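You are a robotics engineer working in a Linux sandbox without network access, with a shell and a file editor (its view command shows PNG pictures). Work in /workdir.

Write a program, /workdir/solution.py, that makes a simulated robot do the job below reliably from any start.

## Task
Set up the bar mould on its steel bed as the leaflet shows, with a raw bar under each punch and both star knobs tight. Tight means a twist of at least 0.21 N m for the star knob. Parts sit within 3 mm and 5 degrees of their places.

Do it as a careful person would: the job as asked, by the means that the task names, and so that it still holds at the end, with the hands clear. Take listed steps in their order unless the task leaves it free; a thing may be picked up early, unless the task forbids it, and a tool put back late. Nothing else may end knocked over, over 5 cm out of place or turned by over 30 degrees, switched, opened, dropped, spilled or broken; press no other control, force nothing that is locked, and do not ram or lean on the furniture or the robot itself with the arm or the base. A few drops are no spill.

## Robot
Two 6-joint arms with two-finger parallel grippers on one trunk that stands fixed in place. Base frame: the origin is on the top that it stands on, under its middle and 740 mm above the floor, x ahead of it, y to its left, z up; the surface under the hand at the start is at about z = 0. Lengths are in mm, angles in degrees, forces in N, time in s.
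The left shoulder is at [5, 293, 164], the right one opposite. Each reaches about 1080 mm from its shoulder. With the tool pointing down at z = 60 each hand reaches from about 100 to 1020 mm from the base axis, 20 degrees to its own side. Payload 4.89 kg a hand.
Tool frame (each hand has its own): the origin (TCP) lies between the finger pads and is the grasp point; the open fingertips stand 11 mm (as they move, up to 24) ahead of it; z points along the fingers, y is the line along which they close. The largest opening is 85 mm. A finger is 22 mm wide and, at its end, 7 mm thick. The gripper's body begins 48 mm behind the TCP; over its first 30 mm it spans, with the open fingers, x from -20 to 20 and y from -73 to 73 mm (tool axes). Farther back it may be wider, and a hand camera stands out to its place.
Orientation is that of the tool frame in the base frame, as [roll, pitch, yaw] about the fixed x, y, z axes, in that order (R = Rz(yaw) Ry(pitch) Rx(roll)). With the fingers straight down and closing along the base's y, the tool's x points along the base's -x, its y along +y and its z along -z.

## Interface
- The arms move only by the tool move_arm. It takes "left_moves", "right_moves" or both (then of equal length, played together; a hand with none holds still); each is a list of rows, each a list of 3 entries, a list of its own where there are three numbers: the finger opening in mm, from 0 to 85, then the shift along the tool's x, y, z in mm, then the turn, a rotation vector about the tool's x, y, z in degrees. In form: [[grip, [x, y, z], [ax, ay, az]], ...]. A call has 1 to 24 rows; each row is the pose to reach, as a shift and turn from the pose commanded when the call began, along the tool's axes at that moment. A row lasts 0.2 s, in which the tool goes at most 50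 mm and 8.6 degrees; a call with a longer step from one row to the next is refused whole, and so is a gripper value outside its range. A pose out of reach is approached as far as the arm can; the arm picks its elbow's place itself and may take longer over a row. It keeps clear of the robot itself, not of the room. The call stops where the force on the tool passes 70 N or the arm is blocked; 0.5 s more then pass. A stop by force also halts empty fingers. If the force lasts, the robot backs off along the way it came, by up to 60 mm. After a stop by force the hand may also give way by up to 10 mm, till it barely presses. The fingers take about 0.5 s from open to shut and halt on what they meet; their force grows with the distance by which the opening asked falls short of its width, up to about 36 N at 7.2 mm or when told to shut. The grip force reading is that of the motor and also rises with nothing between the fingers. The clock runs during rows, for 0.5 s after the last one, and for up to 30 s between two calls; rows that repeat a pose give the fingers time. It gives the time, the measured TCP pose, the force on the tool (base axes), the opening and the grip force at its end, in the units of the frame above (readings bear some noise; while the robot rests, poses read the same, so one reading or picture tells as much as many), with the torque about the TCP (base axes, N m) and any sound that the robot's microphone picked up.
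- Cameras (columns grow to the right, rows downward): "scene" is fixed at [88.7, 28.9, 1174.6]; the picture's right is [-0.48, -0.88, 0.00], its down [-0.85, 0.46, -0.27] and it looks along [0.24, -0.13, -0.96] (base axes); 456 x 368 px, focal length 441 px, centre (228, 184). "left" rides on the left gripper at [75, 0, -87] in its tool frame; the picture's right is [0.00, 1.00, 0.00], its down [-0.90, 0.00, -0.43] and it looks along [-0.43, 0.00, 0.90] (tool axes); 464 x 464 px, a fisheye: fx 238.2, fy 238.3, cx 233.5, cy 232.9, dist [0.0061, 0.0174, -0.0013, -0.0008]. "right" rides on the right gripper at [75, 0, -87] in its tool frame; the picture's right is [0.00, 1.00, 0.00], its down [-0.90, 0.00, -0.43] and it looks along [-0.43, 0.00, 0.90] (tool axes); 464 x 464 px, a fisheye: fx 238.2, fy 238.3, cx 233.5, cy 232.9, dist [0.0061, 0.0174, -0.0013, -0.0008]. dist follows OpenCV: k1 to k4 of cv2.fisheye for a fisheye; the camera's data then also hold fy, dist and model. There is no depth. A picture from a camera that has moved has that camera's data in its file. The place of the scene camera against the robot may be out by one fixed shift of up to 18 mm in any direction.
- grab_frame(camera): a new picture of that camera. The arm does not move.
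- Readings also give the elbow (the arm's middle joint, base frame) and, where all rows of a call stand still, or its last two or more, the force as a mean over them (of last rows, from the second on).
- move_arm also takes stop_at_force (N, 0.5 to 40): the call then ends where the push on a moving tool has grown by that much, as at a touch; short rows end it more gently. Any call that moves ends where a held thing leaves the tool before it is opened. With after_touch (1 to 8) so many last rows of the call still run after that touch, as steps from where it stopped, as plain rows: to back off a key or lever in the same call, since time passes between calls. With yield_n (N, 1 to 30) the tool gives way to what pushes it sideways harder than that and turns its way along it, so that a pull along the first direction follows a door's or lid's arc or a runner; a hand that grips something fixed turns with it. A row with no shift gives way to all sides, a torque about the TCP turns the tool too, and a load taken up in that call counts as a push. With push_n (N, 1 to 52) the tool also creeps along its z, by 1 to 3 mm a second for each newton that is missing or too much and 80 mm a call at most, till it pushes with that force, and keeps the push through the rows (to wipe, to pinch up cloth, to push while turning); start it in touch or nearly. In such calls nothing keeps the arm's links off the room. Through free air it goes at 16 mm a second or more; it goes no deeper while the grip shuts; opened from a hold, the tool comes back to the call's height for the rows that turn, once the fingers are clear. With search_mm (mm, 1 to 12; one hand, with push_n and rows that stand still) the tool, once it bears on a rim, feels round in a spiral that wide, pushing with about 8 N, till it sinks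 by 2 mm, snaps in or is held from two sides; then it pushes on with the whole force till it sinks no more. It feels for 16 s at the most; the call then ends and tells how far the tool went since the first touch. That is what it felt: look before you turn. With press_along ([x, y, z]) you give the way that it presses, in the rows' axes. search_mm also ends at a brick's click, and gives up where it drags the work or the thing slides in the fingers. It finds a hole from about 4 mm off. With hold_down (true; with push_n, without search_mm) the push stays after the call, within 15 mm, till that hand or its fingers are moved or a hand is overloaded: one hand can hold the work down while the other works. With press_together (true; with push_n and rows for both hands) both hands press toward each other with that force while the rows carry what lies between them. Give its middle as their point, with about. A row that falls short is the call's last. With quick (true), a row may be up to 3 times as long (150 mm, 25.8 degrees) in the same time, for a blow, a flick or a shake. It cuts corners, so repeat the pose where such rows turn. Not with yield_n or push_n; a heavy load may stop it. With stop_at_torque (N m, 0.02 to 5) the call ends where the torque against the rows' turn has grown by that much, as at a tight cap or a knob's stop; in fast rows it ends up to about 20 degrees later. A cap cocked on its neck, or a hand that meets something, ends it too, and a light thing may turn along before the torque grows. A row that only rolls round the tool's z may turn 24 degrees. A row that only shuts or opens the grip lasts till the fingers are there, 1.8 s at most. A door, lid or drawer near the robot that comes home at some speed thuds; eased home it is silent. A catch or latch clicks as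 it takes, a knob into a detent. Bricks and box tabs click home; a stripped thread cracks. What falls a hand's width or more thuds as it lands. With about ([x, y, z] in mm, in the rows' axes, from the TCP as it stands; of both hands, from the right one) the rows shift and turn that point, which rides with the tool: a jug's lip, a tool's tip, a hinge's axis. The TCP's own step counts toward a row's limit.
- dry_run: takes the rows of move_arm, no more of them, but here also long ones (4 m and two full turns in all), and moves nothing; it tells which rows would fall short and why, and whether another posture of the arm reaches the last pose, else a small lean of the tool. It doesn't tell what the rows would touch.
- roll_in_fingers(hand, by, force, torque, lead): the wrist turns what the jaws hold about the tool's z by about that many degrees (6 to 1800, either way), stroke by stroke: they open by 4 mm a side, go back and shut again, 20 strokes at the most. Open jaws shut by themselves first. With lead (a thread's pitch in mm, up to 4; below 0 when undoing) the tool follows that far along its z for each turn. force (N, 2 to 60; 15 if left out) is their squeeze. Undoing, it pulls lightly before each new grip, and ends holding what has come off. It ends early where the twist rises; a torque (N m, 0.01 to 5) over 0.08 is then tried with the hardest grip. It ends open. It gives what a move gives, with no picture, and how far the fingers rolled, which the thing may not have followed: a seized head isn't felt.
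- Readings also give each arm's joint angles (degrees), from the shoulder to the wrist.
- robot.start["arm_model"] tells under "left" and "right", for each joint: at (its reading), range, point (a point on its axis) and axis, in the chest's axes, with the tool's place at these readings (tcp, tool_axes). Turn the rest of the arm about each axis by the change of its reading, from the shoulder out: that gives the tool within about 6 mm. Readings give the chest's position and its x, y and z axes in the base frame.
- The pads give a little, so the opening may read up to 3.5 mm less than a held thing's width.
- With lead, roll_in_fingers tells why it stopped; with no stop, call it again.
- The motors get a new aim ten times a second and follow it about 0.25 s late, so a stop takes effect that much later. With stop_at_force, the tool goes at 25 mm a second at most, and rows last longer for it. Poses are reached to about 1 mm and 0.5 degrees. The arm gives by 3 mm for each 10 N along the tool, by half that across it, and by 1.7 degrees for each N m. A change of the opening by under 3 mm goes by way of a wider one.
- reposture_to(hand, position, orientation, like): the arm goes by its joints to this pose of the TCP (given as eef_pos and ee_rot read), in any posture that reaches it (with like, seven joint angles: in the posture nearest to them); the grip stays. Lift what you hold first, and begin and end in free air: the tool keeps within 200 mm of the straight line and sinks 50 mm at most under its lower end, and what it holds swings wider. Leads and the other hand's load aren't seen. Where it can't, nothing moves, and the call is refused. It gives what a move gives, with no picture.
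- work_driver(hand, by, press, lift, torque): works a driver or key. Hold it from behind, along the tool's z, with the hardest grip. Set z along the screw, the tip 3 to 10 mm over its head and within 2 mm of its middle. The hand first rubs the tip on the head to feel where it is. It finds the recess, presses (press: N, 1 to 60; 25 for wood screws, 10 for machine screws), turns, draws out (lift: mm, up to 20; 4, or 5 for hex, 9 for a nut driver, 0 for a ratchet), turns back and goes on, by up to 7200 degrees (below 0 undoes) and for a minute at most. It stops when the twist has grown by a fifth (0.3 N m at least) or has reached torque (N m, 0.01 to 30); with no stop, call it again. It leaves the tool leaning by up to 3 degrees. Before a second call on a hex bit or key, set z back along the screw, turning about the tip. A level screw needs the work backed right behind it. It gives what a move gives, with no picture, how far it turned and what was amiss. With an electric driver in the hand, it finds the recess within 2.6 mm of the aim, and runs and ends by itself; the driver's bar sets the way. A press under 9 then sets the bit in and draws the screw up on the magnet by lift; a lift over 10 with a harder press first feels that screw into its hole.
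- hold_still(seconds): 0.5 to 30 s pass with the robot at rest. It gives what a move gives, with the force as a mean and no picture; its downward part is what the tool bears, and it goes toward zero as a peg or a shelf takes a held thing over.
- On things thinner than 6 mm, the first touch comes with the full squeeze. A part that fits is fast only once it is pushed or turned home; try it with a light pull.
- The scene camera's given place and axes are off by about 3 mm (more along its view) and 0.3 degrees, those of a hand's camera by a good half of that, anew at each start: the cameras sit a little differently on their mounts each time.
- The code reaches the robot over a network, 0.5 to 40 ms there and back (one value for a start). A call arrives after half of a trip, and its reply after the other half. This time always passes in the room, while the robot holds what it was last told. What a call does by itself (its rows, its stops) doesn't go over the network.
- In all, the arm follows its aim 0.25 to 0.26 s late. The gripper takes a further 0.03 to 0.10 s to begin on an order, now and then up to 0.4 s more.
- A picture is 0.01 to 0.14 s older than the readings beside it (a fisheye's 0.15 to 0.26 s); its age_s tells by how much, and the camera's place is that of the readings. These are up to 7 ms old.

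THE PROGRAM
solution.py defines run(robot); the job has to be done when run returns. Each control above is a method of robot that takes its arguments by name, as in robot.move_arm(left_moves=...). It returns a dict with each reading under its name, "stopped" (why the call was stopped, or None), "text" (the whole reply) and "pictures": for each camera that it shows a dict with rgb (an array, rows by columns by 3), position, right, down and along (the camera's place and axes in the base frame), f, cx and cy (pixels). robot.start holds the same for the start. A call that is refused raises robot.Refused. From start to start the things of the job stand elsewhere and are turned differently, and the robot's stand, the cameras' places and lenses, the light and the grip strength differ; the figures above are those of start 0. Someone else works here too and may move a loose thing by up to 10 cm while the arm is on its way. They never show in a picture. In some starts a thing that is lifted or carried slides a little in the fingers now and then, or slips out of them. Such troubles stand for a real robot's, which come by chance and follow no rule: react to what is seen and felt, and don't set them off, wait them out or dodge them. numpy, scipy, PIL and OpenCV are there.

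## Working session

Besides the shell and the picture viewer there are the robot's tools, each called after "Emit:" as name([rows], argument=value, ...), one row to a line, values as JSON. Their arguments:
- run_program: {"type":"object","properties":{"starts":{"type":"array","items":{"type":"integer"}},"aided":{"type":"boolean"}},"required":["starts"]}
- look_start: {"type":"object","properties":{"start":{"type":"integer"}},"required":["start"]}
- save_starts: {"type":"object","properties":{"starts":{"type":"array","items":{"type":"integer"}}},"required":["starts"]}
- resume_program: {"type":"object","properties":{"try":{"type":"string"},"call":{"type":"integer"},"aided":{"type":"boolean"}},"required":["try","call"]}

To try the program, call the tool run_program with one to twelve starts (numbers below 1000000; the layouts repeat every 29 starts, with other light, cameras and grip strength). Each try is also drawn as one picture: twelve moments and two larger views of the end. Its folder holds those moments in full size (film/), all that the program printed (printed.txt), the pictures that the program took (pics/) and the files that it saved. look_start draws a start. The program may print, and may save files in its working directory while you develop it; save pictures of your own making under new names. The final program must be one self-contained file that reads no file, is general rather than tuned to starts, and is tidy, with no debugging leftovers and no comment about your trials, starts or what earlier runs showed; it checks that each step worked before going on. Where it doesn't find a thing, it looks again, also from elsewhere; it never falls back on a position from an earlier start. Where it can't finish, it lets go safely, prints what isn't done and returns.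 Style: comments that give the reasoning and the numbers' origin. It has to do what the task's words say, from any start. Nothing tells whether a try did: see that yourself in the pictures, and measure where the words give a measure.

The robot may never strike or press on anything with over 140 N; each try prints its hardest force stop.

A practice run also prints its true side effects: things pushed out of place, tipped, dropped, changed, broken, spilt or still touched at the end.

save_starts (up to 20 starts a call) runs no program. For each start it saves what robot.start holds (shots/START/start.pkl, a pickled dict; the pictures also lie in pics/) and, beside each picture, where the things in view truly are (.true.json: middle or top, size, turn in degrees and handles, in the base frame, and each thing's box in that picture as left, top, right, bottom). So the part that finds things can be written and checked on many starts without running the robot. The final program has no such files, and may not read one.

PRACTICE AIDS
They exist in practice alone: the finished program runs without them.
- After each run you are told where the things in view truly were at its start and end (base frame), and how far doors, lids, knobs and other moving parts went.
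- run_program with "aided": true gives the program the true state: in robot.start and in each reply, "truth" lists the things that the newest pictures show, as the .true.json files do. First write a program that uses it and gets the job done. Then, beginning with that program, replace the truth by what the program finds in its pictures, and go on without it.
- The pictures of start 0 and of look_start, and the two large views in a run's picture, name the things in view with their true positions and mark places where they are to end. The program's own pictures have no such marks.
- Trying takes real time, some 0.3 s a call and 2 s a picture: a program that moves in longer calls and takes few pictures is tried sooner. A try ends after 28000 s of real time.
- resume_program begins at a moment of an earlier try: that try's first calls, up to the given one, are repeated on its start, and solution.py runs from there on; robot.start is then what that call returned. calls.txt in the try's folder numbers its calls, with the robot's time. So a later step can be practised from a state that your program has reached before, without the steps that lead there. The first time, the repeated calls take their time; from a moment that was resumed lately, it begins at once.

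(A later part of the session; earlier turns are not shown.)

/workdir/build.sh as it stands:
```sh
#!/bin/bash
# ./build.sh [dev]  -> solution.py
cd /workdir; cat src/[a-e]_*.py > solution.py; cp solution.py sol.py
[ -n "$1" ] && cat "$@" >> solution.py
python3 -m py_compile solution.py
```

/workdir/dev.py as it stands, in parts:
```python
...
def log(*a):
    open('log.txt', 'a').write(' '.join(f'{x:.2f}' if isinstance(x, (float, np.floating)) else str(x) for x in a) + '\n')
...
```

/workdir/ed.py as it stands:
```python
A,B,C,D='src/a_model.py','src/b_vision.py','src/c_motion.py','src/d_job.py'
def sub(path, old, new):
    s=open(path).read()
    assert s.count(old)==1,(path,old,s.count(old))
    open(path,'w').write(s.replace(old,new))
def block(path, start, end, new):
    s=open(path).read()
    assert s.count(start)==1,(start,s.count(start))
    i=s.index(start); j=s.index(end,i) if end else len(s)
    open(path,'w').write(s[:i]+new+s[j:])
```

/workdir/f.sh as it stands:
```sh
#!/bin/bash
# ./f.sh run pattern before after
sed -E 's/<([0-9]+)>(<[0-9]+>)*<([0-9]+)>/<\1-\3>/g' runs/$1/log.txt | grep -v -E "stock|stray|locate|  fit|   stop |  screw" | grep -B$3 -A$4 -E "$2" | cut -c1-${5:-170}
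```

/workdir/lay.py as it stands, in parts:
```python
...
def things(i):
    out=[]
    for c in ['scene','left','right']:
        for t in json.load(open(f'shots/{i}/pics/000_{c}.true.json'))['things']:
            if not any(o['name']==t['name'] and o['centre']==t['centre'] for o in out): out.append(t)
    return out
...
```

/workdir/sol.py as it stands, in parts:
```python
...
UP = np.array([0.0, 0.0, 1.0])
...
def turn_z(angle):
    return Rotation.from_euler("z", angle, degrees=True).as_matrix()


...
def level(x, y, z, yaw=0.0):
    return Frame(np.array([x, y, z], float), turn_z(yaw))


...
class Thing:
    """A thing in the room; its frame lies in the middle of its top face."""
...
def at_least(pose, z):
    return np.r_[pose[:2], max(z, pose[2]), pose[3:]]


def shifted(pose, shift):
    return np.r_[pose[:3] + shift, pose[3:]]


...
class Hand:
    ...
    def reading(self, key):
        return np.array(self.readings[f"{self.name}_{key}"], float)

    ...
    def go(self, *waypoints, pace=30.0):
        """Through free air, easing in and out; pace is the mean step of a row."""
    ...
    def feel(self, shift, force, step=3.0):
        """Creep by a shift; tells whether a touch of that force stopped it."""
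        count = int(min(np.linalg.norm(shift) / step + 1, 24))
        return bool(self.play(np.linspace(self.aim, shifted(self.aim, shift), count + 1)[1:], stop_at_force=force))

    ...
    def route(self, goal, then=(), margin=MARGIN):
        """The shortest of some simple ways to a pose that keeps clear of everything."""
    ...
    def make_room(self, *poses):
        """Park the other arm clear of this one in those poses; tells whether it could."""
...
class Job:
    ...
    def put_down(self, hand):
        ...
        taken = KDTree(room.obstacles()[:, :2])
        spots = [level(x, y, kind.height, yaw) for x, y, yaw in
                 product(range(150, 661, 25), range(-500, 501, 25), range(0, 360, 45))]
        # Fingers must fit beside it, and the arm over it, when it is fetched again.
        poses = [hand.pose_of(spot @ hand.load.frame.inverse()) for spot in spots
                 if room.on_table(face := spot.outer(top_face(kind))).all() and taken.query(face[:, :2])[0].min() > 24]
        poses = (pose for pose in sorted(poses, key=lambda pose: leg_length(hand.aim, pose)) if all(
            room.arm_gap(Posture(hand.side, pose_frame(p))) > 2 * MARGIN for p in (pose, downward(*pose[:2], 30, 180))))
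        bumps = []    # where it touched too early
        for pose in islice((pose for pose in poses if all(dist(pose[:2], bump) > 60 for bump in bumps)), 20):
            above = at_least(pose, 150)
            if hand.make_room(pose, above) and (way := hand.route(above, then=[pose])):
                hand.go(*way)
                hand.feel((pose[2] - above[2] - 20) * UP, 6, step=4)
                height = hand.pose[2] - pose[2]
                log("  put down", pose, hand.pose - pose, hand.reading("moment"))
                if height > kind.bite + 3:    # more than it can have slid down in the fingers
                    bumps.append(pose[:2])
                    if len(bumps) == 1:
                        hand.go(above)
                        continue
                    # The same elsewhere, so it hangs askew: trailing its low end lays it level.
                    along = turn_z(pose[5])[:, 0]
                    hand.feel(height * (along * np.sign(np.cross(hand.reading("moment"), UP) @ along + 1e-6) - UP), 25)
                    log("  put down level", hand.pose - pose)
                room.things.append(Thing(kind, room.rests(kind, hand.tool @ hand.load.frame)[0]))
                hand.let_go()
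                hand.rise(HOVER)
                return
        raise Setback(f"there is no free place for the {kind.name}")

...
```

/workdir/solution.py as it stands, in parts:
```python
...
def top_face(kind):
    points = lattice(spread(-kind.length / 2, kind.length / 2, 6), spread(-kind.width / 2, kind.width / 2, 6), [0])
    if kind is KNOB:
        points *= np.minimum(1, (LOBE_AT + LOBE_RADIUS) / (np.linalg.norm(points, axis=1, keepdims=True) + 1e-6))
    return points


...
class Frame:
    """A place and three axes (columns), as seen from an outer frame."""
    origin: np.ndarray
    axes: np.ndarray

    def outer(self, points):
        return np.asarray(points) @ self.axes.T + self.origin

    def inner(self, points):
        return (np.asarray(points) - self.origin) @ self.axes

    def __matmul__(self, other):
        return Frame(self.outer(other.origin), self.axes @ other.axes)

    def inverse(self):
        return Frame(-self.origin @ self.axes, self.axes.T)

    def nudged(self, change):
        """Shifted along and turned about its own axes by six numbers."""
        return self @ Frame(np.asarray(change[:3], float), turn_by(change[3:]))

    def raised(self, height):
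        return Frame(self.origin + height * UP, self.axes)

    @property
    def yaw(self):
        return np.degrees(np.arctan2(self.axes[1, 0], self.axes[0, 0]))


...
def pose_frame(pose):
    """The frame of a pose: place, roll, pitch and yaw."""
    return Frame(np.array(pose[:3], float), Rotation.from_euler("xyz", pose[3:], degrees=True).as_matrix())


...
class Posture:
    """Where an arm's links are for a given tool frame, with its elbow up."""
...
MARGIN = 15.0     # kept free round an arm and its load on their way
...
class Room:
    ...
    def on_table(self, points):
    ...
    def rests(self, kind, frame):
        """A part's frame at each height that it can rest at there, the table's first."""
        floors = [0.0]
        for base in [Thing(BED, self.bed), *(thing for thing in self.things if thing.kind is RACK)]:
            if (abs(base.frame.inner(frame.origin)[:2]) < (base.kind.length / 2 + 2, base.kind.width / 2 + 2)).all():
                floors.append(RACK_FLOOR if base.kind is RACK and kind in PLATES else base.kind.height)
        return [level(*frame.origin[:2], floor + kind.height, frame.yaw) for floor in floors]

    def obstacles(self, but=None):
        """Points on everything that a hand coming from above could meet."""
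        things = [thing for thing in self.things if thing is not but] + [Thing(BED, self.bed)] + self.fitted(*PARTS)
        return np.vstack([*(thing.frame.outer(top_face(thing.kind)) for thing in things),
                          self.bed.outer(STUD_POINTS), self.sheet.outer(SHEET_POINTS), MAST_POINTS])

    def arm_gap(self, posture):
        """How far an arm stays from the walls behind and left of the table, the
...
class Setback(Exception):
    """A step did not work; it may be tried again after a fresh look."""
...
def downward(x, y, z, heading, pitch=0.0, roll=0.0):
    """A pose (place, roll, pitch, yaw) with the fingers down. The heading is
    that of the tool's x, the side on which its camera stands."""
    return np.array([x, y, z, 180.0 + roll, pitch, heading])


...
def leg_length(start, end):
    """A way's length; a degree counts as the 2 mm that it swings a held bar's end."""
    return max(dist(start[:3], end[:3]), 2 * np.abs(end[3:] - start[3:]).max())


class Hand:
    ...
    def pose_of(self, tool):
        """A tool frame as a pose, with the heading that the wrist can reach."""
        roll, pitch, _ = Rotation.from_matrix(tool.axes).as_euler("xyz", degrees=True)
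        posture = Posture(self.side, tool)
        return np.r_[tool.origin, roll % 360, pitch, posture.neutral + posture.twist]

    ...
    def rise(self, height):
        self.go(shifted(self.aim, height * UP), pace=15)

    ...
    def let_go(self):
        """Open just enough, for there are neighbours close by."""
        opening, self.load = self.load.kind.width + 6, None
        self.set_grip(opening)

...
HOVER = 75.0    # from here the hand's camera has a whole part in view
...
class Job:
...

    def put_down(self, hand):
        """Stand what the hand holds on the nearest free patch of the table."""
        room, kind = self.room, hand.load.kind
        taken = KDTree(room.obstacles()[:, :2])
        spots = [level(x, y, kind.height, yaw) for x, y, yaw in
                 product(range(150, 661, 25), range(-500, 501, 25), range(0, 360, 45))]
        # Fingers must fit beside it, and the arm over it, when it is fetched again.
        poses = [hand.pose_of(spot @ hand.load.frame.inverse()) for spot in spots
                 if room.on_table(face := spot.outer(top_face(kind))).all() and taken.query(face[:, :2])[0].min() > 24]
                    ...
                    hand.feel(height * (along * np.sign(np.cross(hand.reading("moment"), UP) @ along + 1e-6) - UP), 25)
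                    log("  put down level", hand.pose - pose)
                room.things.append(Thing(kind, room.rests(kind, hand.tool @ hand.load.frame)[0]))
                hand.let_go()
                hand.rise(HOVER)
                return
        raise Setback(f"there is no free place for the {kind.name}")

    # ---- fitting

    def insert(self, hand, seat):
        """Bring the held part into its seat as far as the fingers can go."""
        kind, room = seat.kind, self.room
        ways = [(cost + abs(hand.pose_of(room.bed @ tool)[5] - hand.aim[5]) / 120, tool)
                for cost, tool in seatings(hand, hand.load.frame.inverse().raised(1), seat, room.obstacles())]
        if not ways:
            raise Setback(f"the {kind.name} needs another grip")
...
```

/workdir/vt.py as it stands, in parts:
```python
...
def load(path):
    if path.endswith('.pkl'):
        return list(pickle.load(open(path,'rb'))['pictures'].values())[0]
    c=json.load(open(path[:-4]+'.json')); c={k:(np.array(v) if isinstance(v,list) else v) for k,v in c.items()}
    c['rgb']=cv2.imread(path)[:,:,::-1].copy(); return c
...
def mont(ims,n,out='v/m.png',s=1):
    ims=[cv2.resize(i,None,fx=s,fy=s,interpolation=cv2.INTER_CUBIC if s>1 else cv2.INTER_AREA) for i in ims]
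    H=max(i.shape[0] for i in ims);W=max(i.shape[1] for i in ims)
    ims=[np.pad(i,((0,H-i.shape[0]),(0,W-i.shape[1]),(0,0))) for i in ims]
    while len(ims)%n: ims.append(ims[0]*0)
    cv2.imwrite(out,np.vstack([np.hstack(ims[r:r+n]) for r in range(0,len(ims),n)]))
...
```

```bash
cd /workdir && ./f.sh 034_start31 "." 0 0 | grep -v lined | head -40; python3 - <<'E'
import vt,cv2,glob
fs=sorted(glob.glob('runs/034_start31/pics/*right.png'))
print([f[-13:] for f in fs])
fl=sorted(glob.glob('runs/034_start31/pics/*left.png'))
print([f[-12:] for f in fl])
al=sorted(fs+fl)
vt.mont([cv2.imread(f) for f in [al[4]]+al[-4:]],5,s=.65)
E
```

```text
<0>  bed [ 0.98  1.15 -0.  ] -0.03 [1.   0.99 1.   1.  ]
<1>  slide [3.8 nan] 24.00 True
SETBACK the end block slid in the fingers
  put down [250.   -68.05  35.2  180.    15.    90.  ] [ 0.2   0.45 46.8  -0.2   0.1   0.3 ] [ 0.02  0.03 -0.03]
  put down [175.   143.05  35.2  180.    15.   270.  ] [ 0.5   0.25 46.8   0.1  -0.1  -0.3 ] [ 0.03 -0.03 -0.04]
  put down level [  0.9  -43.25  10.2   -0.1    1.     0.1 ]
<10>  sight end block [176.66 108.68  30.  ] 90.49 [1.   0.65 1.   1.  ] 0.96 0.64
  sight end block [175.58 111.7   24.  ] 89.54 [1.   0.   0.7  0.79] 0.97 0.15
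  grip left [15.   -0.    4.13] [176.54 123.68  34.13 180.    -0.   270.49] 36 329.00
  closed 23.90 34.5 [-0.24  1.32 -0.13 -0.   -0.1   0.01]
<11>  held [0.8 0.6] 23.90
<12>  bed [-0.14  0.   -0.  ] -0.21 [1.   0.97 1.   1.  ]
<13>  slide [0.2 0. ] 23.90 False
  insert 11.90 True
  insert 12.00 True
  insert 12.20 True
  insert 12.10 True
  insert 12.20 True
  insert 10.80 True
  insert 12.00 True
  insert 12.40 True
['176_right.png', '181_right.png', '185_right.png', '214_right.png', '216_right.png', '218_right.png', '221_right.png']
['175_left.png', '204_left.png', '207_left.png', '209_left.png', '211_left.png', '228_left.png', '236_left.png', '240_left.png', '245_left.png']
```

View /workdir/v/m.png

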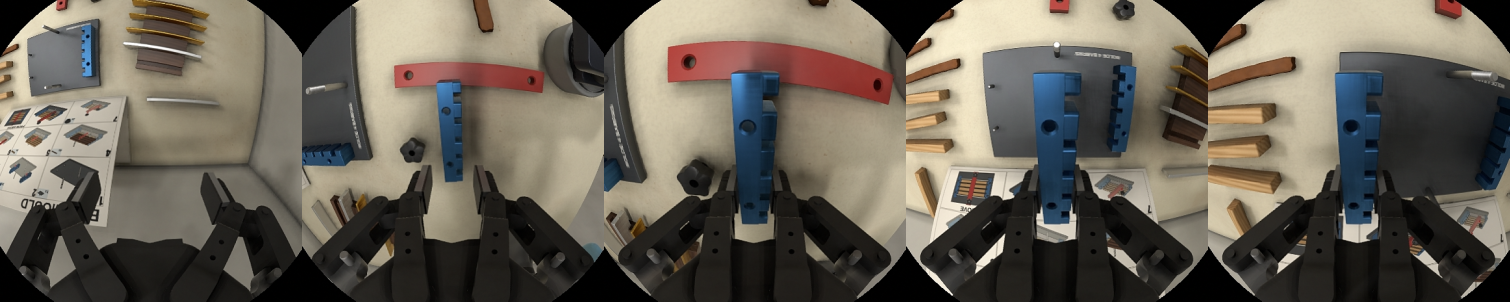

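```bash
cd /workdir && cat > e.py <<'E'
from ed import *
block(D,'''        bumps = []    # where it touched too early''','''                room.things.append(Thing(kind, room.rests''','''        bumps, trail = [], np.zeros(3)
        for pose in islice((pose for pose in poses if all(dist(pose[:2], bump) > 60 for bump in bumps)), 20):
            above = at_least(shifted(pose, -trail), 150)
            if hand.make_room(pose, above) and (way := hand.route(above, then=[pose])):
                hand.go(*way)
                hand.feel((pose[2] - above[2] - 20) * UP, 6, step=4)
                height = hand.pose[2] - pose[2]
                log("  put down", pose, hand.pose - pose, hand.reading("moment"))
                if height > kind.bite + 3:    # more than it can have slid down in the fingers
                    if not bumps:
                        # Something lies there, or the part hangs askew. If it is the same
                        # elsewhere, a move away from its low end will lay it level.
                        along = turn_z(pose[5])[:, 0]
                        side = np.sign(np.cross(hand.reading("moment"), UP) @ along + 1e-6)
                        bumps, drag = [pose[:2]], side * height
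                        hand.go(above)
                        continue
                    hand.feel(pose[:3] - hand.aim[:3], 25)
                    log("  put down level", hand.pose - pose)
''')
sub(D,'''        bumps, trail = [], np.zeros(3)
''','''        bumps, drag = [], 0.0
''')
sub(D,'''            above = at_least(shifted(pose, -trail), 150)
''','''            along = turn_z(pose[5])[:, 0]
            above = at_least(shifted(pose, -drag * along), 150)
''')
sub(D,'''                        along = turn_z(pose[5])[:, 0]
                        side''','''                        side''')
E
python3 e.py && ./build.sh dev.py res.py
```

```text
(no output)
```

Emit:
resume_program(try="033_start31", call=146)

```text
start 31: the program ran to its end; ended at 425 s after 125 calls; force stops 0; side effects: none; picture: runs/035_start31/film.png
truly, at the start (base frame, mm): steel mould bed middle [391.0, 28.0, 41.0], turned -90.0 degrees; slotted end block middle [42.0, 277.0, 15.0], turned 1.0 degrees; slotted end block middle [172.0, 244.0, 15.0], turned -171.0 degrees; brass divider middle [287.0, 318.0, 23.0], turned -100.0 degrees; brass divider middle [325.0, 311.0, 23.0], turned -100.0 degrees; brass divider middle [362.0, 304.0, 23.0], turned -100.0 degrees; thick side wall middle [400.0, 298.0, 23.0], turned -100.0 degrees; thick side wall middle [522.0, 350.0, 15.0], turned 89.0 degrees; raw paste bar middle [140.0, -100.0, 6.0], turned -82.0 degrees; wooden punch middle [351.0, -250.0, 16.0], turned -95.0 degrees; raw paste bar middle [199.0, -232.0, 6.0], turned -96.0 degrees; wooden punch middle [401.0, -268.0, 16.0], turned -88.0 degrees; raw paste bar middle [252.0, -287.0, 6.0], turned -87.0 degrees; wooden punch middle [452.0, -266.0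, 16.0], turned -92.0 degrees; raw paste bar middle [307.0, -218.0, 6.0], turned -90.0 degrees; wooden punch middle [600.0, -328.0, 16.0], turned -11.0 degrees
truly, at the end (base frame, mm): steel mould bed middle [391.0, 28.0, 41.0], turned -90.0 degrees; slotted end block middle [390.0, -67.0, 29.0], turned -90.0 degrees; slotted end block middle [392.0, 123.0, 29.0], turned 90.0 degrees; brass divider middle [287.0, 318.0, 23.0], turned -100.0 degrees; brass divider middle [325.0, 311.0, 23.0], turned -100.0 degrees; brass divider middle [391.0, 28.0, 29.0], turned -90.0 degrees; thick side wall middle [400.0, 298.0, 23.0], turned -100.0 degrees; thick side wall middle [522.0, 350.0, 15.0], turned 89.0 degrees; raw paste bar middle [140.0, -100.0, 6.0], turned -82.0 degrees; wooden punch middle [351.0, -250.0, 16.0], turned -95.0 degrees; raw paste bar middle [199.0, -232.0, 6.0], turned -96.0 degrees; wooden punch middle [401.0, -268.0, 16.0], turned -88.0 degrees; raw paste bar middle [252.0, -287.0, 6.0], turned -87.0 degrees; wooden punch middle [452.0, -266.0, 16.0], turned -92.0 degrees; raw paste bar middle [307.0, -218.0, 6.0], turned -90.0 degrees; wooden punch middle [600.0, -328.0, 16.0], turned -11.0 degrees
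```

```bash
cd /workdir && ./f.sh 035_start31 "." 0 0 | grep -v -E "lined|sight" | head -40
```

```text
<0>  bed [ 0.99  1.15 -0.  ] -0.03 [1.   0.99 1.   1.  ]
<1>  slide [3.8 nan] 24.00 True
SETBACK the end block slid in the fingers
  put down [250.   -68.05  35.2  180.    15.    90.  ] [-1.2   0.45 47.1   0.   -0.2   0.  ] [ 0.    0.   -0.04]
  put down [175.   143.05  35.2  180.    15.   270.  ] [ 0.2  46.45 51.4   0.1  -0.2  -0.2 ] [-0.01 -0.02  0.  ]
  put down level [-0.2   2.05  6.8  -0.1   0.7   0.  ]
  grip right [15.   -0.    4.13] [174.65 171.24  34.13 180.    -0.   269.96] 36 327.80
  closed 23.90 34.5 [-0.75  0.16 -0.23 -0.1   0.   -0.06]
<11>  held [ 0. -0.] 23.90
<12>  bed [-0.02 -0.27  0.  ] -0.07 [1. 1. 1. 1.]
<13>  slide [0. 0.] 23.90 False
  insert 0.00 True
  probe -0.43
  probe -0.33
<14>  bed [ 0.49  0.06 -0.  ] 0.03 [1. 1. 1. 1.]
  shows 0.97
  grip left [-15.     0.    10.39] [359.54 289.9   48.39 180.     0.    79.69] 16 388.10
  closed 4.30 31.4 [ 0.66  1.1  -0.29  0.2  -0.1   0.01]
<16>  held [-0.4 -1.6] 4.30
<17>  bed [-0.14  0.2  -0.  ] -0.30 [1.   0.99 1.   0.99]
<18>  slide [0.  1.4] 4.30 False
  insert 0.00 True
  probe -0.43
  probe -0.53
<19>  bed [-0.87 -0.24 -0.  ] -0.08 [1.   0.99 1.   0.99]
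  shows 0.98
```

```bash
cd /workdir && cat > e.py <<'E'
from ed import *
block(D,'''    def put_down(self, hand):''','''    # ---- fitting''','''    def free_patches(self, hand):
        """The poses, nearest first, that stand the held part on bare table, with
        room for the fingers beside it and the arm over it when it is fetched again."""
        room, kind = self.room, hand.load.kind
        taken = KDTree(room.obstacles()[:, :2])
        spots = [level(x, y, kind.height, yaw) for x, y, yaw in
                 product(range(150, 661, 25), range(-500, 501, 25), range(0, 360, 45))]
        poses = [hand.pose_of(spot @ hand.load.frame.inverse()) for spot in spots
                 if room.on_table(face := spot.outer(top_face(kind))).all() and taken.query(face[:, :2])[0].min() > 24]
        for pose in sorted(poses, key=lambda pose: leg_length(hand.aim, pose)):
            if all(room.arm_gap(hand.posture_at(p)) > 2 * MARGIN for p in (pose, downward(*pose[:2], 30, 180))):
                yield pose

    def put_down(self, hand):
        """Stand what the hand holds on the table.

        A touch far too early means that something lies there, or that the part hangs
        askew. If it comes again elsewhere, a move away from the low end lays the part level."""
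        kind, bump, drag = hand.load.kind, None, 0.0
        for pose in islice((pose for pose in self.free_patches(hand) if not drag or dist(pose[:2], bump) > 60), 20):
            along = turn_z(pose[5])[:, 0]
            above = at_least(shifted(pose, -drag * along), 150)
            if not (hand.make_room(pose, above) and (way := hand.route(above, then=[pose]))):
                continue
            hand.go(*way)
            hand.feel((pose[2] - above[2] - 20) * UP, 6, step=4)
            height = hand.pose[2] - pose[2]
            log("  put down", pose, hand.pose - pose, hand.reading("moment"))
            if height > kind.bite + 3:    # more than it can have slid down in the fingers
                if not drag:
                    bump, drag = pose[:2], np.copysign(height, np.cross(hand.reading("moment"), UP) @ along)
                    hand.go(above)
                    continue
                hand.feel(pose[:3] - hand.aim[:3], 25)
            self.room.things.append(Thing(kind, self.room.rests(kind, hand.tool @ hand.load.frame)[0]))
            hand.let_go()
            hand.rise(HOVER)
            return
        raise Setback(f"there is no free place for the {kind.name}")

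''')
sub(C,'''    @property
    def holds(self):''','''    def posture_at(self, pose):
        return Posture(self.side, pose_frame(pose))

    @property
    def holds(self):''')
import re
for p in (C,D):
    s=open(p).read()
    s,n=re.subn(r'(?<!return )Posture\((hand|self|other)\.side, pose_frame\((\w+)\)\)',r'\1.posture_at(\2)',s); print(n)
    open(p,'w').write(s)
E
python3 e.py && ./build.sh dev.py && grep -n "posture_at" solution.py | cut -c1-150
```

```text
2
3
951:    def posture_at(self, pose):
1118:            parked = other.posture_at(park).spheres
1119:            if all(sphere_gap(self.posture_at(pose).spheres, parked) > MARGIN for pose in poses):
1357:            pose = self.over_bed(hand, heading - 25 * np.fix(hand.posture_at(pose).twist / 160))
1506:            if all(room.arm_gap(hand.posture_at(p)) > 2 * MARGIN for p in (pose, downward(*pose[:2], 30, 180))):
1608:        pose = min(poses, key=lambda pose: abs(hand.posture_at(pose).twist - STROKE / 4))
1641:        return min(poses, key=lambda pose: abs(pose[5] - hand.aim[5]) + 360 * (abs(hand.posture_at(pose).twist) > 155))
```

Emit:
run_program(starts=[43,44,45,46,47,48,49,50,51,52,53,54])

```text
start 43: the program ran to its end; ended at 1031 s after 748 calls; force stops 0; side effects: none; picture: runs/036_start43/film.png
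truly, at the start (base frame, mm): steel mould bed middle [435.0, -44.0, 41.0], turned -104.0 degrees; slotted end block middle [218.0, 220.0, 15.0], turned 84.0 degrees; slotted end block middle [181.0, 104.0, 15.0], turned 129.0 degrees; brass divider middle [349.0, 210.0, 23.0], turned -90.0 degrees; brass divider middle [387.0, 210.0, 23.0], turned -90.0 degrees; brass divider middle [425.0, 210.0, 23.0], turned -90.0 degrees; thick side wall middle [463.0, 210.0, 23.0], turned -90.0 degrees; thick side wall middle [585.0, 303.0, 15.0], turned -91.0 degrees; raw paste bar middle [210.0, -269.0, 6.0], turned -90.0 degrees; wooden punch middle [416.0, -343.0, 16.0], turned -83.0 degrees; raw paste bar middle [264.0, -278.0, 6.0], turned -97.0 degrees; wooden punch middle [603.0, -379.0, 16.0], turned -7.0 degrees; raw paste bar middle [94.0, -256.0, 6.0], turned -59.0 degrees; wooden punch middle [477.0, -318.0, 16.0], turned -92.0 degrees; raw paste bar middle [356.0, -352.0, 6.0], turned -98.0 degrees; wooden punch middle [308.0, -310.0, 16.0], turned 89.0 degrees
truly, at the end (base frame, mm): steel mould bed middle [434.0, -44.0, 41.0], turned -104.0 degrees; slotted end block middle [458.0, 48.0, 29.0], turned 76.0 degrees; slotted end block middle [412.0, -137.0, 29.0], turned -104.0 degrees; brass divider middle [413.0, -39.0, 29.0], turned -104.0 degrees; brass divider middle [435.0, -45.0, 29.0], turned -104.0 degrees; brass divider middle [457.0, -49.0, 29.0], turned -104.0 degrees; thick side wall middle [389.0, -33.0, 29.0], turned -104.0 degrees; thick side wall middle [481.0, -55.0, 29.0], turned -104.0 degrees; wooden punch middle [468.0, -52.0, 42.0], turned -104.0 degrees; wooden punch middle [402.0, -37.0, 42.0], turned 76.0 degrees; wooden punch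 middle [446.0, -47.0, 42.0], turned -104.0 degrees; wooden punch middle [424.0, -42.0, 42.0], turned 76.0 degrees; red clamp bar middle [435.0, -44.0, 65.0], turned -104.0 degrees; star knob middle [362.0, -26.0, 83.0], turned -17.0 degrees; star knob middle [507.0, -62.0, 82.0], turned 78.0 degrees
The mould is set up and both knobs are tight.

start 44: the program ran to its end; ended at 1258 s after 904 calls; force stops 0; side effects: none; picture: runs/036_start44/film.png
truly, at the start (base frame, mm): steel mould bed middle [445.0, -30.0, 41.0], turned -89.0 degrees; slotted end block middle [222.0, 240.0, 15.0], turned 71.0 degrees; slotted end block middle [287.0, 87.0, 15.0], turned 142.0 degrees; brass divider middle [370.0, 256.0, 23.0], turned -92.0 degrees; brass divider middle [408.0, 254.0, 23.0], turned -92.0 degrees; brass divider middle [446.0, 253.0, 23.0], turned -92.0 degrees; thick side wall middle [484.0, 252.0, 23.0], turned -92.0 degrees; thick side wall middle [522.0, 251.0, 23.0], turned -92.0 degrees; raw paste bar middle [106.0, -281.0, 6.0], turned -53.0 degrees; wooden punch middle [399.0, -276.0, 16.0], turned -94.0 degrees; raw paste bar middle [210.0, -350.0, 6.0], turned -109.0 degrees; wooden punch middle [481.0, -298.0, 16.0], turned -99.0 degrees; raw paste bar middle [276.0, -272.0, 6.0], turned -85.0 degrees; wooden punch middle [628.0, -411.0, 16.0], turned 93.0 degrees; raw paste bar middle [355.0, -285.0, 6.0], turned -91.0 degrees; wooden punch middle [537.0, -321.0, 16.0], turned -86.0 degrees
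truly, at the end (base frame, mm): steel mould bed middle [445.0, -30.0, 41.0], turned -89.0 degrees; slotted end block middle [447.0, -126.0, 29.0], turned -89.0 degrees; slotted end block middle [444.0, 65.0, 29.0], turned 91.0 degrees; brass divider middle [446.0, -30.0, 29.0], turned -89.0 degrees; brass divider middle [468.0, -31.0, 29.0], turned -89.0 degrees; brass divider middle [423.0, -30.0, 29.0], turned -89.0 degrees; thick side wall middle [398.0, -31.0, 29.0], turned -89.0 degrees; thick side wall middle [493.0, -29.0, 29.0], turned -89.0 degrees; wooden punch middle [480.0, -30.0, 42.0], turned -89.0 degrees; wooden punch middle [411.0, -31.0, 42.0], turned -89.0 degrees; wooden punch middle [457.0, -31.0, 42.0], turned 91.0 degrees; wooden punch middle [435.0, -32.0, 42.0], turned -89.0 degrees; red clamp bar middle [446.0, -31.0, 65.0], turned -89.0 degrees; star knob middle [520.0, -29.0, 83.0], turned -168.0 degrees; star knob middle [370.0, -32.0, 82.0], turned 94.0 degrees
Setback: the fingers missed the star knob
Setback: the star knob needs another grip
The mould is set up and both knobs are tight.

start 45: the program ran to its end; ended at 1131 s after 805 calls; force stops 0; side effects: none; picture: runs/036_start45/film.png
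truly, at the start (base frame, mm): steel mould bed middle [426.0, 70.0, 41.0], turned -93.0 degrees; slotted end block middle [272.0, 204.0, 15.0], turned -162.0 degrees; slotted end block middle [271.0, 419.0, 15.0], turned -179.0 degrees; brass divider middle [339.0, 301.0, 23.0], turned -91.0 degrees; brass divider middle [377.0, 300.0, 23.0], turned -91.0 degrees; brass divider middle [415.0, 299.0, 23.0], turned -91.0 degrees; thick side wall middle [453.0, 298.0, 23.0], turned -91.0 degrees; thick side wall middle [491.0, 297.0, 23.0], turned -91.0 degrees; raw paste bar middle [136.0, -261.0, 6.0], turned -33.0 degrees; wooden punch middle [398.0, -193.0, 16.0], turned -96.0 degrees; raw paste bar middle [114.0, -96.0, 6.0], turned 94.0 degrees; wooden punch middle [443.0, -205.0, 16.0], turned -90.0 degrees; raw paste bar middle [278.0, -260.0, 6.0], turned 111.0 degrees; wooden punch middle [504.0, -253.0, 16.0], turned 96.0 degrees; raw paste bar middle [352.0, -180.0, 6.0], turned -88.0 degrees; wooden punch middle [631.0, -203.0, 16.0], turned -11.0 degrees
truly, at the end (base frame, mm): steel mould bed middle [426.0, 70.0, 41.0], turned -93.0 degrees; slotted end block middle [431.0, 165.0, 29.0], turned 87.0 degrees; slotted end block middle [422.0, -26.0, 29.0], turned -93.0 degrees; brass divider middle [426.0, 70.0, 29.0], turned -93.0 degrees; brass divider middle [449.0, 68.0, 29.0], turned -93.0 degrees; brass divider middle [404.0, 71.0, 29.0], turned -93.0 degrees; thick side wall middle [474.0, 68.0, 29.0], turned -93.0 degrees; thick side wall middle [379.0, 73.0, 29.0], turned -93.0 degrees; wooden punch middle [415.0, 71.0, 42.0], turned -93.0 degrees; wooden punch middle [437.0, 69.0, 42.0], turned -93.0 degrees; wooden punch middle [461.0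, 69.0, 42.0], turned 87.0 degrees; wooden punch middle [392.0, 72.0, 42.0], turned -93.0 degrees; red clamp bar middle [425.0, 70.0, 65.0], turned 87.0 degrees; star knob middle [501.0, 66.0, 82.0], turned -84.0 degrees; star knob middle [351.0, 73.0, 82.0], turned -146.0 degrees
Setback: the fingers missed the punch
The mould is set up and both knobs are tight.

start 46: the program ran to its end; ended at 1084 s after 808 calls; force stops 0; side effects: none; picture: runs/036_start46/film.png
truly, at the start (base frame, mm): steel mould bed middle [377.0, 6.0, 41.0], turned 107.0 degrees; slotted end block middle [159.0, 314.0, 15.0], turned -10.0 degrees; slotted end block middle [163.0, 160.0, 15.0], turned 131.0 degrees; brass divider middle [319.0, 265.0, 23.0], turned -82.0 degrees; brass divider middle [356.0, 270.0, 23.0], turned -82.0 degrees; brass divider middle [394.0, 275.0, 23.0], turned -82.0 degrees; thick side wall middle [432.0, 280.0, 23.0], turned -82.0 degrees; thick side wall middle [469.0, 286.0, 23.0], turned -82.0 degrees; raw paste bar middle [44.0, -221.0, 6.0], turned 82.0 degrees; wooden punch middle [345.0, -255.0, 16.0], turned -90.0 degrees; raw paste bar middle [147.0, -11.0, 6.0], turned -62.0 degrees; wooden punch middle [393.0, -278.0, 16.0], turned -100.0 degrees; raw paste bar middle [231.0, -215.0, 6.0], turned -91.0 degrees; wooden punch middle [455.0, -293.0, 16.0], turned -93.0 degrees; raw paste bar middle [272.0, -255.0, 6.0], turned 92.0 degrees; wooden punch middle [612.0, -329.0, 16.0], turned -32.0 degrees
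truly, at the end (base frame, mm): steel mould bed middle [377.0, 6.0, 41.0], turned 107.0 degrees; slotted end block middle [405.0, -85.0, 29.0], turned -73.0 degrees; slotted end block middle [349.0, 98.0, 29.0], turned 107.0 degrees; brass divider middle [399.0, 13.0, 29.0], turned -73.0 degrees; brass divider middle [377.0, 6.0, 29.0], turned -73.0 degrees; brass divider middle [356.0, 0.0, 29.0], turned -73.0 degrees; thick side wall middle [332.0, -7.0, 29.0], turned -73.0 degrees; thick side wall middle [422.0, 21.0, 29.0], turned -73.0 degrees; wooden punch middle [388.0, 11.0, 42.0], turned -73.0 degrees; wooden punch middle [409.0, 16.0, 42.0], turned -73.0 degrees; wooden punch middle [366.0, 4.0, 42.0], turned -73.0 degrees; wooden punch middle [344.0, -3.0, 42.0], turned -73.0 degrees; red clamp bar middle [376.0, 6.0, 65.0], turned -73.0 degrees; star knob middle [305.0, -16.0, 82.0], turned 60.0 degrees; star knob middle [449.0, 28.0, 82.0], turned 66.0 degrees
Setback: the fingers missed the star knob
The mould is set up and both knobs are tight.

start 47: the program ran to its end; ended at 1175 s after 872 calls; force stops 0; side effects: none; picture: runs/036_start47/film.png
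truly, at the start (base frame, mm): steel mould bed middle [425.0, -78.0, 41.0], turned -94.0 degrees; slotted end block middle [262.0, 298.0, 15.0], turned 10.0 degrees; slotted end block middle [170.0, 91.0, 15.0], turned 37.0 degrees; brass divider middle [347.0, 232.0, 23.0], turned -77.0 degrees; brass divider middle [384.0, 241.0, 23.0], turned -77.0 degrees; brass divider middle [421.0, 249.0, 23.0], turned -77.0 degrees; thick side wall middle [458.0, 257.0, 23.0], turned -77.0 degrees; thick side wall middle [495.0, 266.0, 23.0], turned -77.0 degrees; raw paste bar middle [213.0, -264.0, 6.0], turned -92.0 degrees; wooden punch middle [386.0, -320.0, 16.0], turned -93.0 degrees; raw paste bar middle [167.0, -277.0, 6.0], turned -90.0 degrees; wooden punch middle [624.0, -388.0, 16.0], turned 65.0 degrees; raw paste bar middle [271.0, -307.0, 6.0], turned -106.0 degrees; wooden punch middle [487.0, -348.0, 16.0], turned 98.0 degrees; raw paste bar middle [344.0, -301.0, 6.0], turned -88.0 degrees; wooden punch middle [543.0, -320.0, 16.0], turned -90.0 degrees
truly, at the end (base frame, mm): steel mould bed middle [425.0, -78.0, 41.0], turned -94.0 degrees; slotted end block middle [418.0, -173.0, 29.0], turned -94.0 degrees; slotted end block middle [432.0, 17.0, 29.0], turned 86.0 degrees; brass divider middle [447.0, -78.0, 29.0], turned -94.0 degrees; brass divider middle [424.0, -77.0, 29.0], turned -94.0 degrees; brass divider middle [402.0, -76.0, 29.0], turned -94.0 degrees; thick side wall middle [377.0, -73.0, 29.0], turned -94.0 degrees; thick side wall middle [471.0, -82.0, 29.0], turned -94.0 degrees; wooden punch middle [436.0, -78.0, 42.0], turned -94.0 degrees; wooden punch middle [390.0, -75.0, 42.0], turned 86.0 degrees; wooden punch middle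 [458.0, -79.0, 42.0], turned 86.0 degrees; wooden punch middle [413.0, -76.0, 42.0], turned -94.0 degrees; red clamp bar middle [425.0, -77.0, 64.0], turned -94.0 degrees; star knob middle [350.0, -72.0, 83.0], turned -8.0 degrees; star knob middle [499.0, -83.0, 82.0], turned 175.0 degrees
Setback: the fingers missed the end block
The mould is set up and both knobs are tight.

start 48: the program ran to its end; ended at 1416 s after 1008 calls; force stops 0; side effects: none; picture: runs/036_start48/film.png
truly, at the start (base frame, mm): steel mould bed middle [445.0, -3.0, 41.0], turned -90.0 degrees; slotted end block middle [222.0, 257.0, 15.0], turned -148.0 degrees; slotted end block middle [86.0, 134.0, 15.0], turned -178.0 degrees; brass divider middle [345.0, 231.0, 23.0], turned -86.0 degrees; brass divider middle [383.0, 234.0, 23.0], turned -86.0 degrees; brass divider middle [421.0, 236.0, 23.0], turned -86.0 degrees; thick side wall middle [459.0, 239.0, 23.0], turned -86.0 degrees; thick side wall middle [497.0, 241.0, 23.0], turned -86.0 degrees; raw paste bar middle [201.0, -291.0, 6.0], turned -90.0 degrees; wooden punch middle [120.0, -174.0, 16.0], turned -74.0 degrees; raw paste bar middle [237.0, -385.0, 6.0], turned -88.0 degrees; wooden punch middle [426.0, -222.0, 16.0], turned -105.0 degrees; raw paste bar middle [308.0, -196.0, 6.0], turned -87.0 degrees; wooden punch middle [490.0, -262.0, 16.0], turned -87.0 degrees; raw paste bar middle [368.0, -218.0, 6.0], turned -92.0 degrees; wooden punch middle [533.0, -275.0, 16.0], turned -86.0 degrees
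truly, at the end (base frame, mm): steel mould bed middle [445.0, -3.0, 41.0], turned -90.0 degrees; slotted end block middle [444.0, 92.0, 29.0], turned 90.0 degrees; slotted end block middle [445.0, -98.0, 29.0], turned -90.0 degrees; brass divider middle [445.0, -2.0, 29.0], turned -90.0 degrees; brass divider middle [467.0, -3.0, 29.0], turned -90.0 degrees; brass divider middle [422.0, -3.0, 29.0], turned -90.0 degrees; thick side wall middle [492.0, -3.0, 29.0], turned -90.0 degrees; thick side wall middle [397.0, -3.0, 29.0], turned -90.0 degrees; wooden punch middle [456.0, -4.0, 42.0], turned -90.0 degrees; wooden punch middle [433.0, -3.0, 42.0], turned -90.0 degrees; wooden punch middle [410.0, -4.0, 42.0], turned -90.0 degrees; wooden punch middle [479.0, -4.0, 42.0], turned -90.0 degrees; red clamp bar middle [444.0, -4.0, 64.0], turned -90.0 degrees; star knob middle [520.0, -3.0, 82.0], turned -47.0 degrees; star knob middle [370.0, -4.0, 82.0], turned -138.0 degrees
Setback: the side wall slipped out of the fingers
Setback: the fingers met something beside the clamp bar
Setback: the fingers missed the clamp bar
The mould is set up and both knobs are tight.

start 49: the program ran to its end; ended at 1164 s after 735 calls; force stops 0; side effects: none; picture: runs/036_start49/film.png
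truly, at the start (base frame, mm): steel mould bed middle [408.0, -88.0, 41.0], turned -92.0 degrees; slotted end block middle [210.0, 159.0, 15.0], turned 51.0 degrees; slotted end block middle [337.0, 360.0, 15.0], turned -91.0 degrees; brass divider middle [318.0, 138.0, 23.0], turned -90.0 degrees; brass divider middle [356.0, 137.0, 23.0], turned -90.0 degrees; brass divider middle [394.0, 137.0, 23.0], turned -90.0 degrees; thick side wall middle [432.0, 137.0, 23.0], turned -90.0 degrees; thick side wall middle [470.0, 136.0, 23.0], turned -90.0 degrees; raw paste bar middle [48.0, -129.0, 6.0], turned 45.0 degrees; wooden punch middle [396.0, -319.0, 16.0], turned -98.0 degrees; raw paste bar middle [224.0, -204.0, 6.0], turned 116.0 degrees; wooden punch middle [448.0, -338.0, 16.0], turned -89.0 degrees; raw paste bar middle [288.0, -463.0, 6.0], turned 26.0 degrees; wooden punch middle [502.0, -333.0, 16.0], turned -90.0 degrees; raw paste bar middle [342.0, -319.0, 6.0], turned -94.0 degrees; wooden punch middle [539.0, -305.0, 16.0], turned -90.0 degrees
truly, at the end (base frame, mm): steel mould bed middle [408.0, -88.0, 41.0], turned -92.0 degrees; slotted end block middle [405.0, -184.0, 29.0], turned -92.0 degrees; slotted end block middle [411.0, 7.0, 29.0], turned 89.0 degrees; brass divider middle [385.0, -88.0, 29.0], turned -92.0 degrees; brass divider middle [430.0, -90.0, 29.0], turned -92.0 degrees; brass divider middle [408.0, -89.0, 29.0], turned -92.0 degrees; thick side wall middle [361.0, -88.0, 29.0], turned -92.0 degrees; thick side wall middle [455.0, -89.0, 29.0], turned -92.0 degrees; raw paste bar middle [48.0, -129.0, 6.0], turned 45.0 degrees; wooden punch middle [396.0, -319.0, 16.0], turned -98.0 degrees; raw paste bar middle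 [224.0, -204.0, 6.0], turned 116.0 degrees; wooden punch middle [448.0, -338.0, 16.0], turned -89.0 degrees; raw paste bar middle [288.0, -463.0, 6.0], turned 26.0 degrees; wooden punch middle [502.0, -333.0, 16.0], turned -90.0 degrees; raw paste bar middle [342.0, -319.0, 6.0], turned -94.0 degrees; wooden punch middle [539.0, -305.0, 16.0], turned -90.0 degrees
Setback: the side wall is not in its place
Setback: the fingers missed the side wall
Setback: the fingers met something beside the side wall
Setback: no side wall was found within reach
Setback: no side wall was found within reach
Setback: no side wall was found within reach
Setback: no side wall was found within reach
Setback: no side wall was found within reach
Not done: fitting side wall, raw bar, raw bar, raw bar, raw bar, punch, punch, punch, punch, clamp bar, star knob, star knob
Not done: tightening the star knobs.

start 50: the program ran to its end; ended at 1004 s after 742 calls; force stops 0; side effects: none; picture: runs/036_start50/film.png
truly, at the start (base frame, mm): steel mould bed middle [407.0, 71.0, 41.0], turned 86.0 degrees; slotted end block middle [168.0, 122.0, 15.0], turned 146.0 degrees; slotted end block middle [272.0, 302.0, 15.0], turned 0.0 degrees; brass divider middle [351.0, 339.0, 23.0], turned -93.0 degrees; brass divider middle [389.0, 337.0, 23.0], turned -93.0 degrees; brass divider middle [427.0, 336.0, 23.0], turned -93.0 degrees; thick side wall middle [311.0, 383.0, 15.0], turned -91.0 degrees; thick side wall middle [597.0, 397.0, 15.0], turned 118.0 degrees; raw paste bar middle [188.0, -222.0, 6.0], turned -84.0 degrees; wooden punch middle [391.0, -198.0, 16.0], turned -87.0 degrees; raw paste bar middle [245.0, -255.0, 6.0], turned -84.0 degrees;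 wooden punch middle [453.0, -313.0, 16.0], turned -89.0 degrees; raw paste bar middle [114.0, -104.0, 6.0], turned -88.0 degrees; wooden punch middle [497.0, -179.0, 16.0], turned -92.0 degrees; raw paste bar middle [348.0, -243.0, 6.0], turned 89.0 degrees; wooden punch middle [627.0, -284.0, 16.0], turned -97.0 degrees
truly, at the end (base frame, mm): steel mould bed middle [407.0, 71.0, 41.0], turned 86.0 degrees; slotted end block middle [413.0, 166.0, 29.0], turned 86.0 degrees; slotted end block middle [400.0, -24.0, 29.0], turned -94.0 degrees; brass divider middle [407.0, 71.0, 29.0], turned -94.0 degrees; brass divider middle [429.0, 69.0, 29.0], turned -94.0 degrees; brass divider middle [384.0, 74.0, 29.0], turned -94.0 degrees; thick side wall middle [454.0, 67.0, 29.0], turned -94.0 degrees; thick side wall middle [359.0, 75.0, 29.0], turned 86.0 degrees; raw paste bar middle [373.0, 73.0, 20.0], turned -94.0 degrees; wooden punch middle [440.0, 68.0, 42.0], turned -94.0 degrees; raw paste bar middle [395.0, 71.0, 20.0], turned -94.0 degrees; wooden punch middle [396.0, 72.0, 42.0], turned -94.0 degrees; raw paste bar middle [418.0, 70.0, 20.0], turned -94.0 degrees; wooden punch middle [373.0, 74.0, 42.0], turned -94.0 degrees; raw paste bar middle [440.0, 68.0, 20.0], turned 86.0 degrees; wooden punch middle [418.0, 70.0, 42.0], turned -94.0 degrees
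The mould is set up and both knobs are tight.

start 51: the program ran to its end; ended at 1298 s after 950 calls; force stops 0; side effects: none; picture: runs/036_start51/film.png
truly, at the start (base frame, mm): steel mould bed middle [435.0, -34.0, 41.0], turned 100.0 degrees; slotted end block middle [226.0, 74.0, 15.0], turned 3.0 degrees; slotted end block middle [232.0, 233.0, 15.0], turned 0.0 degrees; brass divider middle [312.0, 218.0, 23.0], turned -93.0 degrees; brass divider middle [350.0, 216.0, 23.0], turned -93.0 degrees; brass divider middle [388.0, 214.0, 23.0], turned -93.0 degrees; thick side wall middle [82.0, 166.0, 15.0], turned -41.0 degrees; thick side wall middle [464.0, 209.0, 23.0], turned -93.0 degrees; raw paste bar middle [78.0, -93.0, 6.0], turned 92.0 degrees; wooden punch middle [394.0, -281.0, 16.0], turned -93.0 degrees; raw paste bar middle [204.0, -291.0, 6.0], turned 80.0 degrees; wooden punch middle [445.0, -310.0, 16.0], turned -85.0 degrees; raw paste bar middle [265.0, -311.0, 6.0], turned -98.0 degrees; wooden punch middle [503.0, -268.0, 16.0], turned -92.0 degrees; raw paste bar middle [345.0, -329.0, 6.0], turned -82.0 degrees; wooden punch middle [539.0, -305.0, 16.0], turned -90.0 degrees
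truly, at the end (base frame, mm): steel mould bed middle [435.0, -34.0, 41.0], turned 100.0 degrees; slotted end block middle [419.0, 60.0, 29.0], turned 100.0 degrees; slotted end block middle [451.0, -128.0, 29.0], turned -80.0 degrees; brass divider middle [413.0, -38.0, 29.0], turned -80.0 degrees; brass divider middle [457.0, -30.0, 29.0], turned -80.0 degrees; brass divider middle [435.0, -33.0, 29.0], turned -80.0 degrees; thick side wall middle [388.0, -42.0, 29.0], turned -80.0 degrees; thick side wall middle [482.0, -25.0, 29.0], turned -80.0 degrees; wooden punch middle [424.0, -36.0, 42.0], turned -80.0 degrees; wooden punch middle [447.0, -32.0, 42.0], turned -80.0 degrees; wooden punch middle [402.0, -40.0, 42.0], turned -80.0 degrees; wooden punch middle [468.0, -29.0, 42.0], turned -80.0 degrees; red clamp bar middle [435.0, -35.0, 65.0], turned -80.0 degrees; star knob middle [361.0, -47.0, 83.0], turned -117.0 degrees; star knob middle [115.0, -315.0, 11.0], turned 118.0 degrees
Setback: no star knob was found within reach
Setback: no star knob was found within reach
Setback: no star knob was found within reach
Setback: no star knob was found within reach
Setback: no star knob was found within reach
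Setback: no star knob was found within reach
Setback: no star knob was found within reach
Setback: no star knob was found within reach
Not done: fitting star knob
Not done: tightening the star knobs.

start 52: the program ran to its end; ended at 1067 s after 784 calls; force stops 0; side effects: none; picture: runs/036_start52/film.png
truly, at the start (base frame, mm): steel mould bed middle [375.0, 56.0, 41.0], turned 1.0 degrees; slotted end block middle [99.0, 142.0, 15.0], turned 85.0 degrees; slotted end block middle [249.0, 332.0, 15.0], turned 157.0 degrees; brass divider middle [374.0, 298.0, 23.0], turned -86.0 degrees; brass divider middle [412.0, 301.0, 23.0], turned -86.0 degrees; brass divider middle [450.0, 303.0, 23.0], turned -86.0 degrees; thick side wall middle [488.0, 306.0, 23.0], turned -86.0 degrees; thick side wall middle [526.0, 309.0, 23.0], turned -86.0 degrees; raw paste bar middle [240.0, -173.0, 6.0], turned 105.0 degrees; wooden punch middle [430.0, -101.0, 16.0], turned 179.0 degrees; raw paste bar middle [280.0, -441.0, 6.0], turned -79.0 degrees; wooden punch middle [426.0, -294.0, 16.0], turned 78.0 degrees; raw paste bar middle [299.0, -255.0, 6.0], turned -90.0 degrees; wooden punch middle [495.0, -250.0, 16.0], turned -83.0 degrees; raw paste bar middle [342.0, -271.0, 6.0], turned 84.0 degrees; wooden punch middle [539.0, -255.0, 16.0], turned -90.0 degrees
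truly, at the end (base frame, mm): steel mould bed middle [375.0, 56.0, 41.0], turned 1.0 degrees; slotted end block middle [470.0, 58.0, 29.0], turned 1.0 degrees; slotted end block middle [279.0, 55.0, 29.0], turned -179.0 degrees; brass divider middle [374.0, 34.0, 29.0], turned 1.0 degrees; brass divider middle [375.0, 56.0, 29.0], turned 1.0 degrees; brass divider middle [373.0, 79.0, 29.0], turned 1.0 degrees; thick side wall middle [374.0, 9.0, 29.0], turned 1.0 degrees; thick side wall middle [373.0, 104.0, 29.0], turned 1.0 degrees; wooden punch middle [376.0, 45.0, 42.0], turned -179.0 degrees; wooden punch middle [375.0, 67.0, 42.0], turned 1.0 degrees; wooden punch middle [376.0, 22.0, 42.0], turned -179.0 degrees; wooden punch middle [375.0, 91.0, 42.0], turned 1.0 degrees; red clamp bar middle [376.0, 56.0, 64.0], turned 1.0 degrees; star knob middle [373.0, 131.0, 83.0], turned -145.0 degrees; star knob middle [376.0, -19.0, 82.0], turned 176.0 degrees
The mould is set up and both knobs are tight.

start 53: the program ran to its end; ended at 1102 s after 799 calls; force stops 0; side effects: none; picture: runs/036_start53/film.png
truly, at the start (base frame, mm): steel mould bed middle [396.0, 3.0, 41.0], turned -89.0 degrees; slotted end block middle [230.0, 201.0, 15.0], turned -158.0 degrees; slotted end block middle [114.0, 281.0, 15.0], turned 112.0 degrees; brass divider middle [349.0, 260.0, 23.0], turned -90.0 degrees; brass divider middle [387.0, 260.0, 23.0], turned -90.0 degrees; brass divider middle [425.0, 260.0, 23.0], turned -90.0 degrees; thick side wall middle [595.0, 327.0, 15.0], turned 110.0 degrees; thick side wall middle [533.0, 33.0, 15.0], turned -87.0 degrees; raw paste bar middle [132.0, -23.0, 6.0], turned 124.0 degrees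; wooden punch middle [398.0, -293.0, 16.0], turned -93.0 degrees; raw paste bar middle [228.0, -188.0, 6.0], turned -61.0 degrees; wooden punch middle [447.0, -228.0, 16.0], turned -91.0 degrees; raw paste bar middle [309.0, -286.0, 6.0], turned -93.0 degrees; wooden punch middle [488.0, -266.0, 16.0], turned -91.0 degrees; raw paste bar middle [346.0, -255.0, 6.0], turned -90.0 degrees; wooden punch middle [527.0, -243.0, 16.0], turned -88.0 degrees
truly, at the end (base frame, mm): steel mould bed middle [396.0, 3.0, 41.0], turned -89.0 degrees; slotted end block middle [395.0, 98.0, 29.0], turned 91.0 degrees; slotted end block middle [397.0, -92.0, 29.0], turned -89.0 degrees; brass divider middle [373.0, 3.0, 29.0], turned -89.0 degrees; brass divider middle [396.0, 4.0, 29.0], turned -89.0 degrees; brass divider middle [418.0, 3.0, 29.0], turned -89.0 degrees; thick side wall middle [443.0, 5.0, 29.0], turned 91.0 degrees; thick side wall middle [348.0, 2.0, 29.0], turned -89.0 degrees; wooden punch middle [407.0, 4.0, 42.0], turned -89.0 degrees; wooden punch middle [384.0, 3.0, 42.0], turned -89.0 degrees; wooden punch middle [430.0, 5.0, 42.0], turned -89.0 degrees; wooden punch middle [362.0, 3.0, 42.0], turned -89.0 degrees; red clamp bar middle [396.0, 4.0, 65.0], turned -89.0 degrees; star knob middle [471.0, 4.0, 82.0], turned 108.0 degrees; star knob middle [321.0, 2.0, 83.0], turned 32.0 degrees
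Setback: the punch is not where it was seen
The mould is set up and both knobs are tight.

start 54: the program ran to its end; ended at 1442 s after 1020 calls; force stops 0; side effects: none; picture: runs/036_start54/film.png
truly, at the start (base frame, mm): steel mould bed middle [368.0, 81.0, 41.0], turned -89.0 degrees; slotted end block middle [233.0, 246.0, 15.0], turned -180.0 degrees; slotted end block middle [180.0, 301.0, 15.0], turned -172.0 degrees; brass divider middle [353.0, 309.0, 23.0], turned -88.0 degrees; brass divider middle [391.0, 310.0, 23.0], turned -88.0 degrees; brass divider middle [429.0, 311.0, 23.0], turned -88.0 degrees; thick side wall middle [467.0, 313.0, 23.0], turned -88.0 degrees; thick side wall middle [620.0, 368.0, 15.0], turned 91.0 degrees; raw paste bar middle [123.0, -88.0, 6.0], turned 119.0 degrees; wooden punch middle [394.0, -186.0, 16.0], turned -90.0 degrees; raw paste bar middle [227.0, -143.0, 6.0], turned -67.0 degrees; wooden punch middle [454.0, -181.0, 16.0], turned -88.0 degrees; raw paste bar middle [189.0, -318.0, 6.0], turned -44.0 degrees; wooden punch middle [507.0, -227.0, 16.0], turned -85.0 degrees; raw paste bar middle [355.0, -138.0, 6.0], turned -91.0 degrees; wooden punch middle [608.0, -315.0, 16.0], turned -107.0 degrees
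truly, at the end (base frame, mm): steel mould bed middle [368.0, 80.0, 41.0], turned -89.0 degrees; slotted end block middle [367.0, 176.0, 29.0], turned 91.0 degrees; slotted end block middle [369.0, -15.0, 29.0], turned -89.0 degrees; brass divider middle [368.0, 81.0, 29.0], turned -89.0 degrees; brass divider middle [390.0, 82.0, 29.0], turned -89.0 degrees; brass divider middle [345.0, 80.0, 29.0], turned -89.0 degrees; thick side wall middle [415.0, 81.0, 29.0], turned -89.0 degrees; thick side wall middle [321.0, 81.0, 29.0], turned -89.0 degrees; wooden punch middle [379.0, 80.0, 42.0], turned -89.0 degrees; wooden punch middle [356.0, 80.0, 42.0], turned -89.0 degrees; wooden punch middle [402.0, 80.0, 42.0], turned -89.0 degrees; wooden punch middle [334.0, 79.0, 42.0], turned -89.0 degrees; red clamp bar middle [367.0, 80.0, 64.0], turned -89.0 degrees; star knob middle [293.0, 80.0, 82.0], turned 117.0 degrees; star knob middle [443.0, 81.0, 83.0], turned -153.0 degrees
Setback: the side wall slipped out of the fingers
Setback: the side wall was not seen in the left hand
Setback: the side wall slid in the fingers
The mould is set up and both knobs are tight.
```

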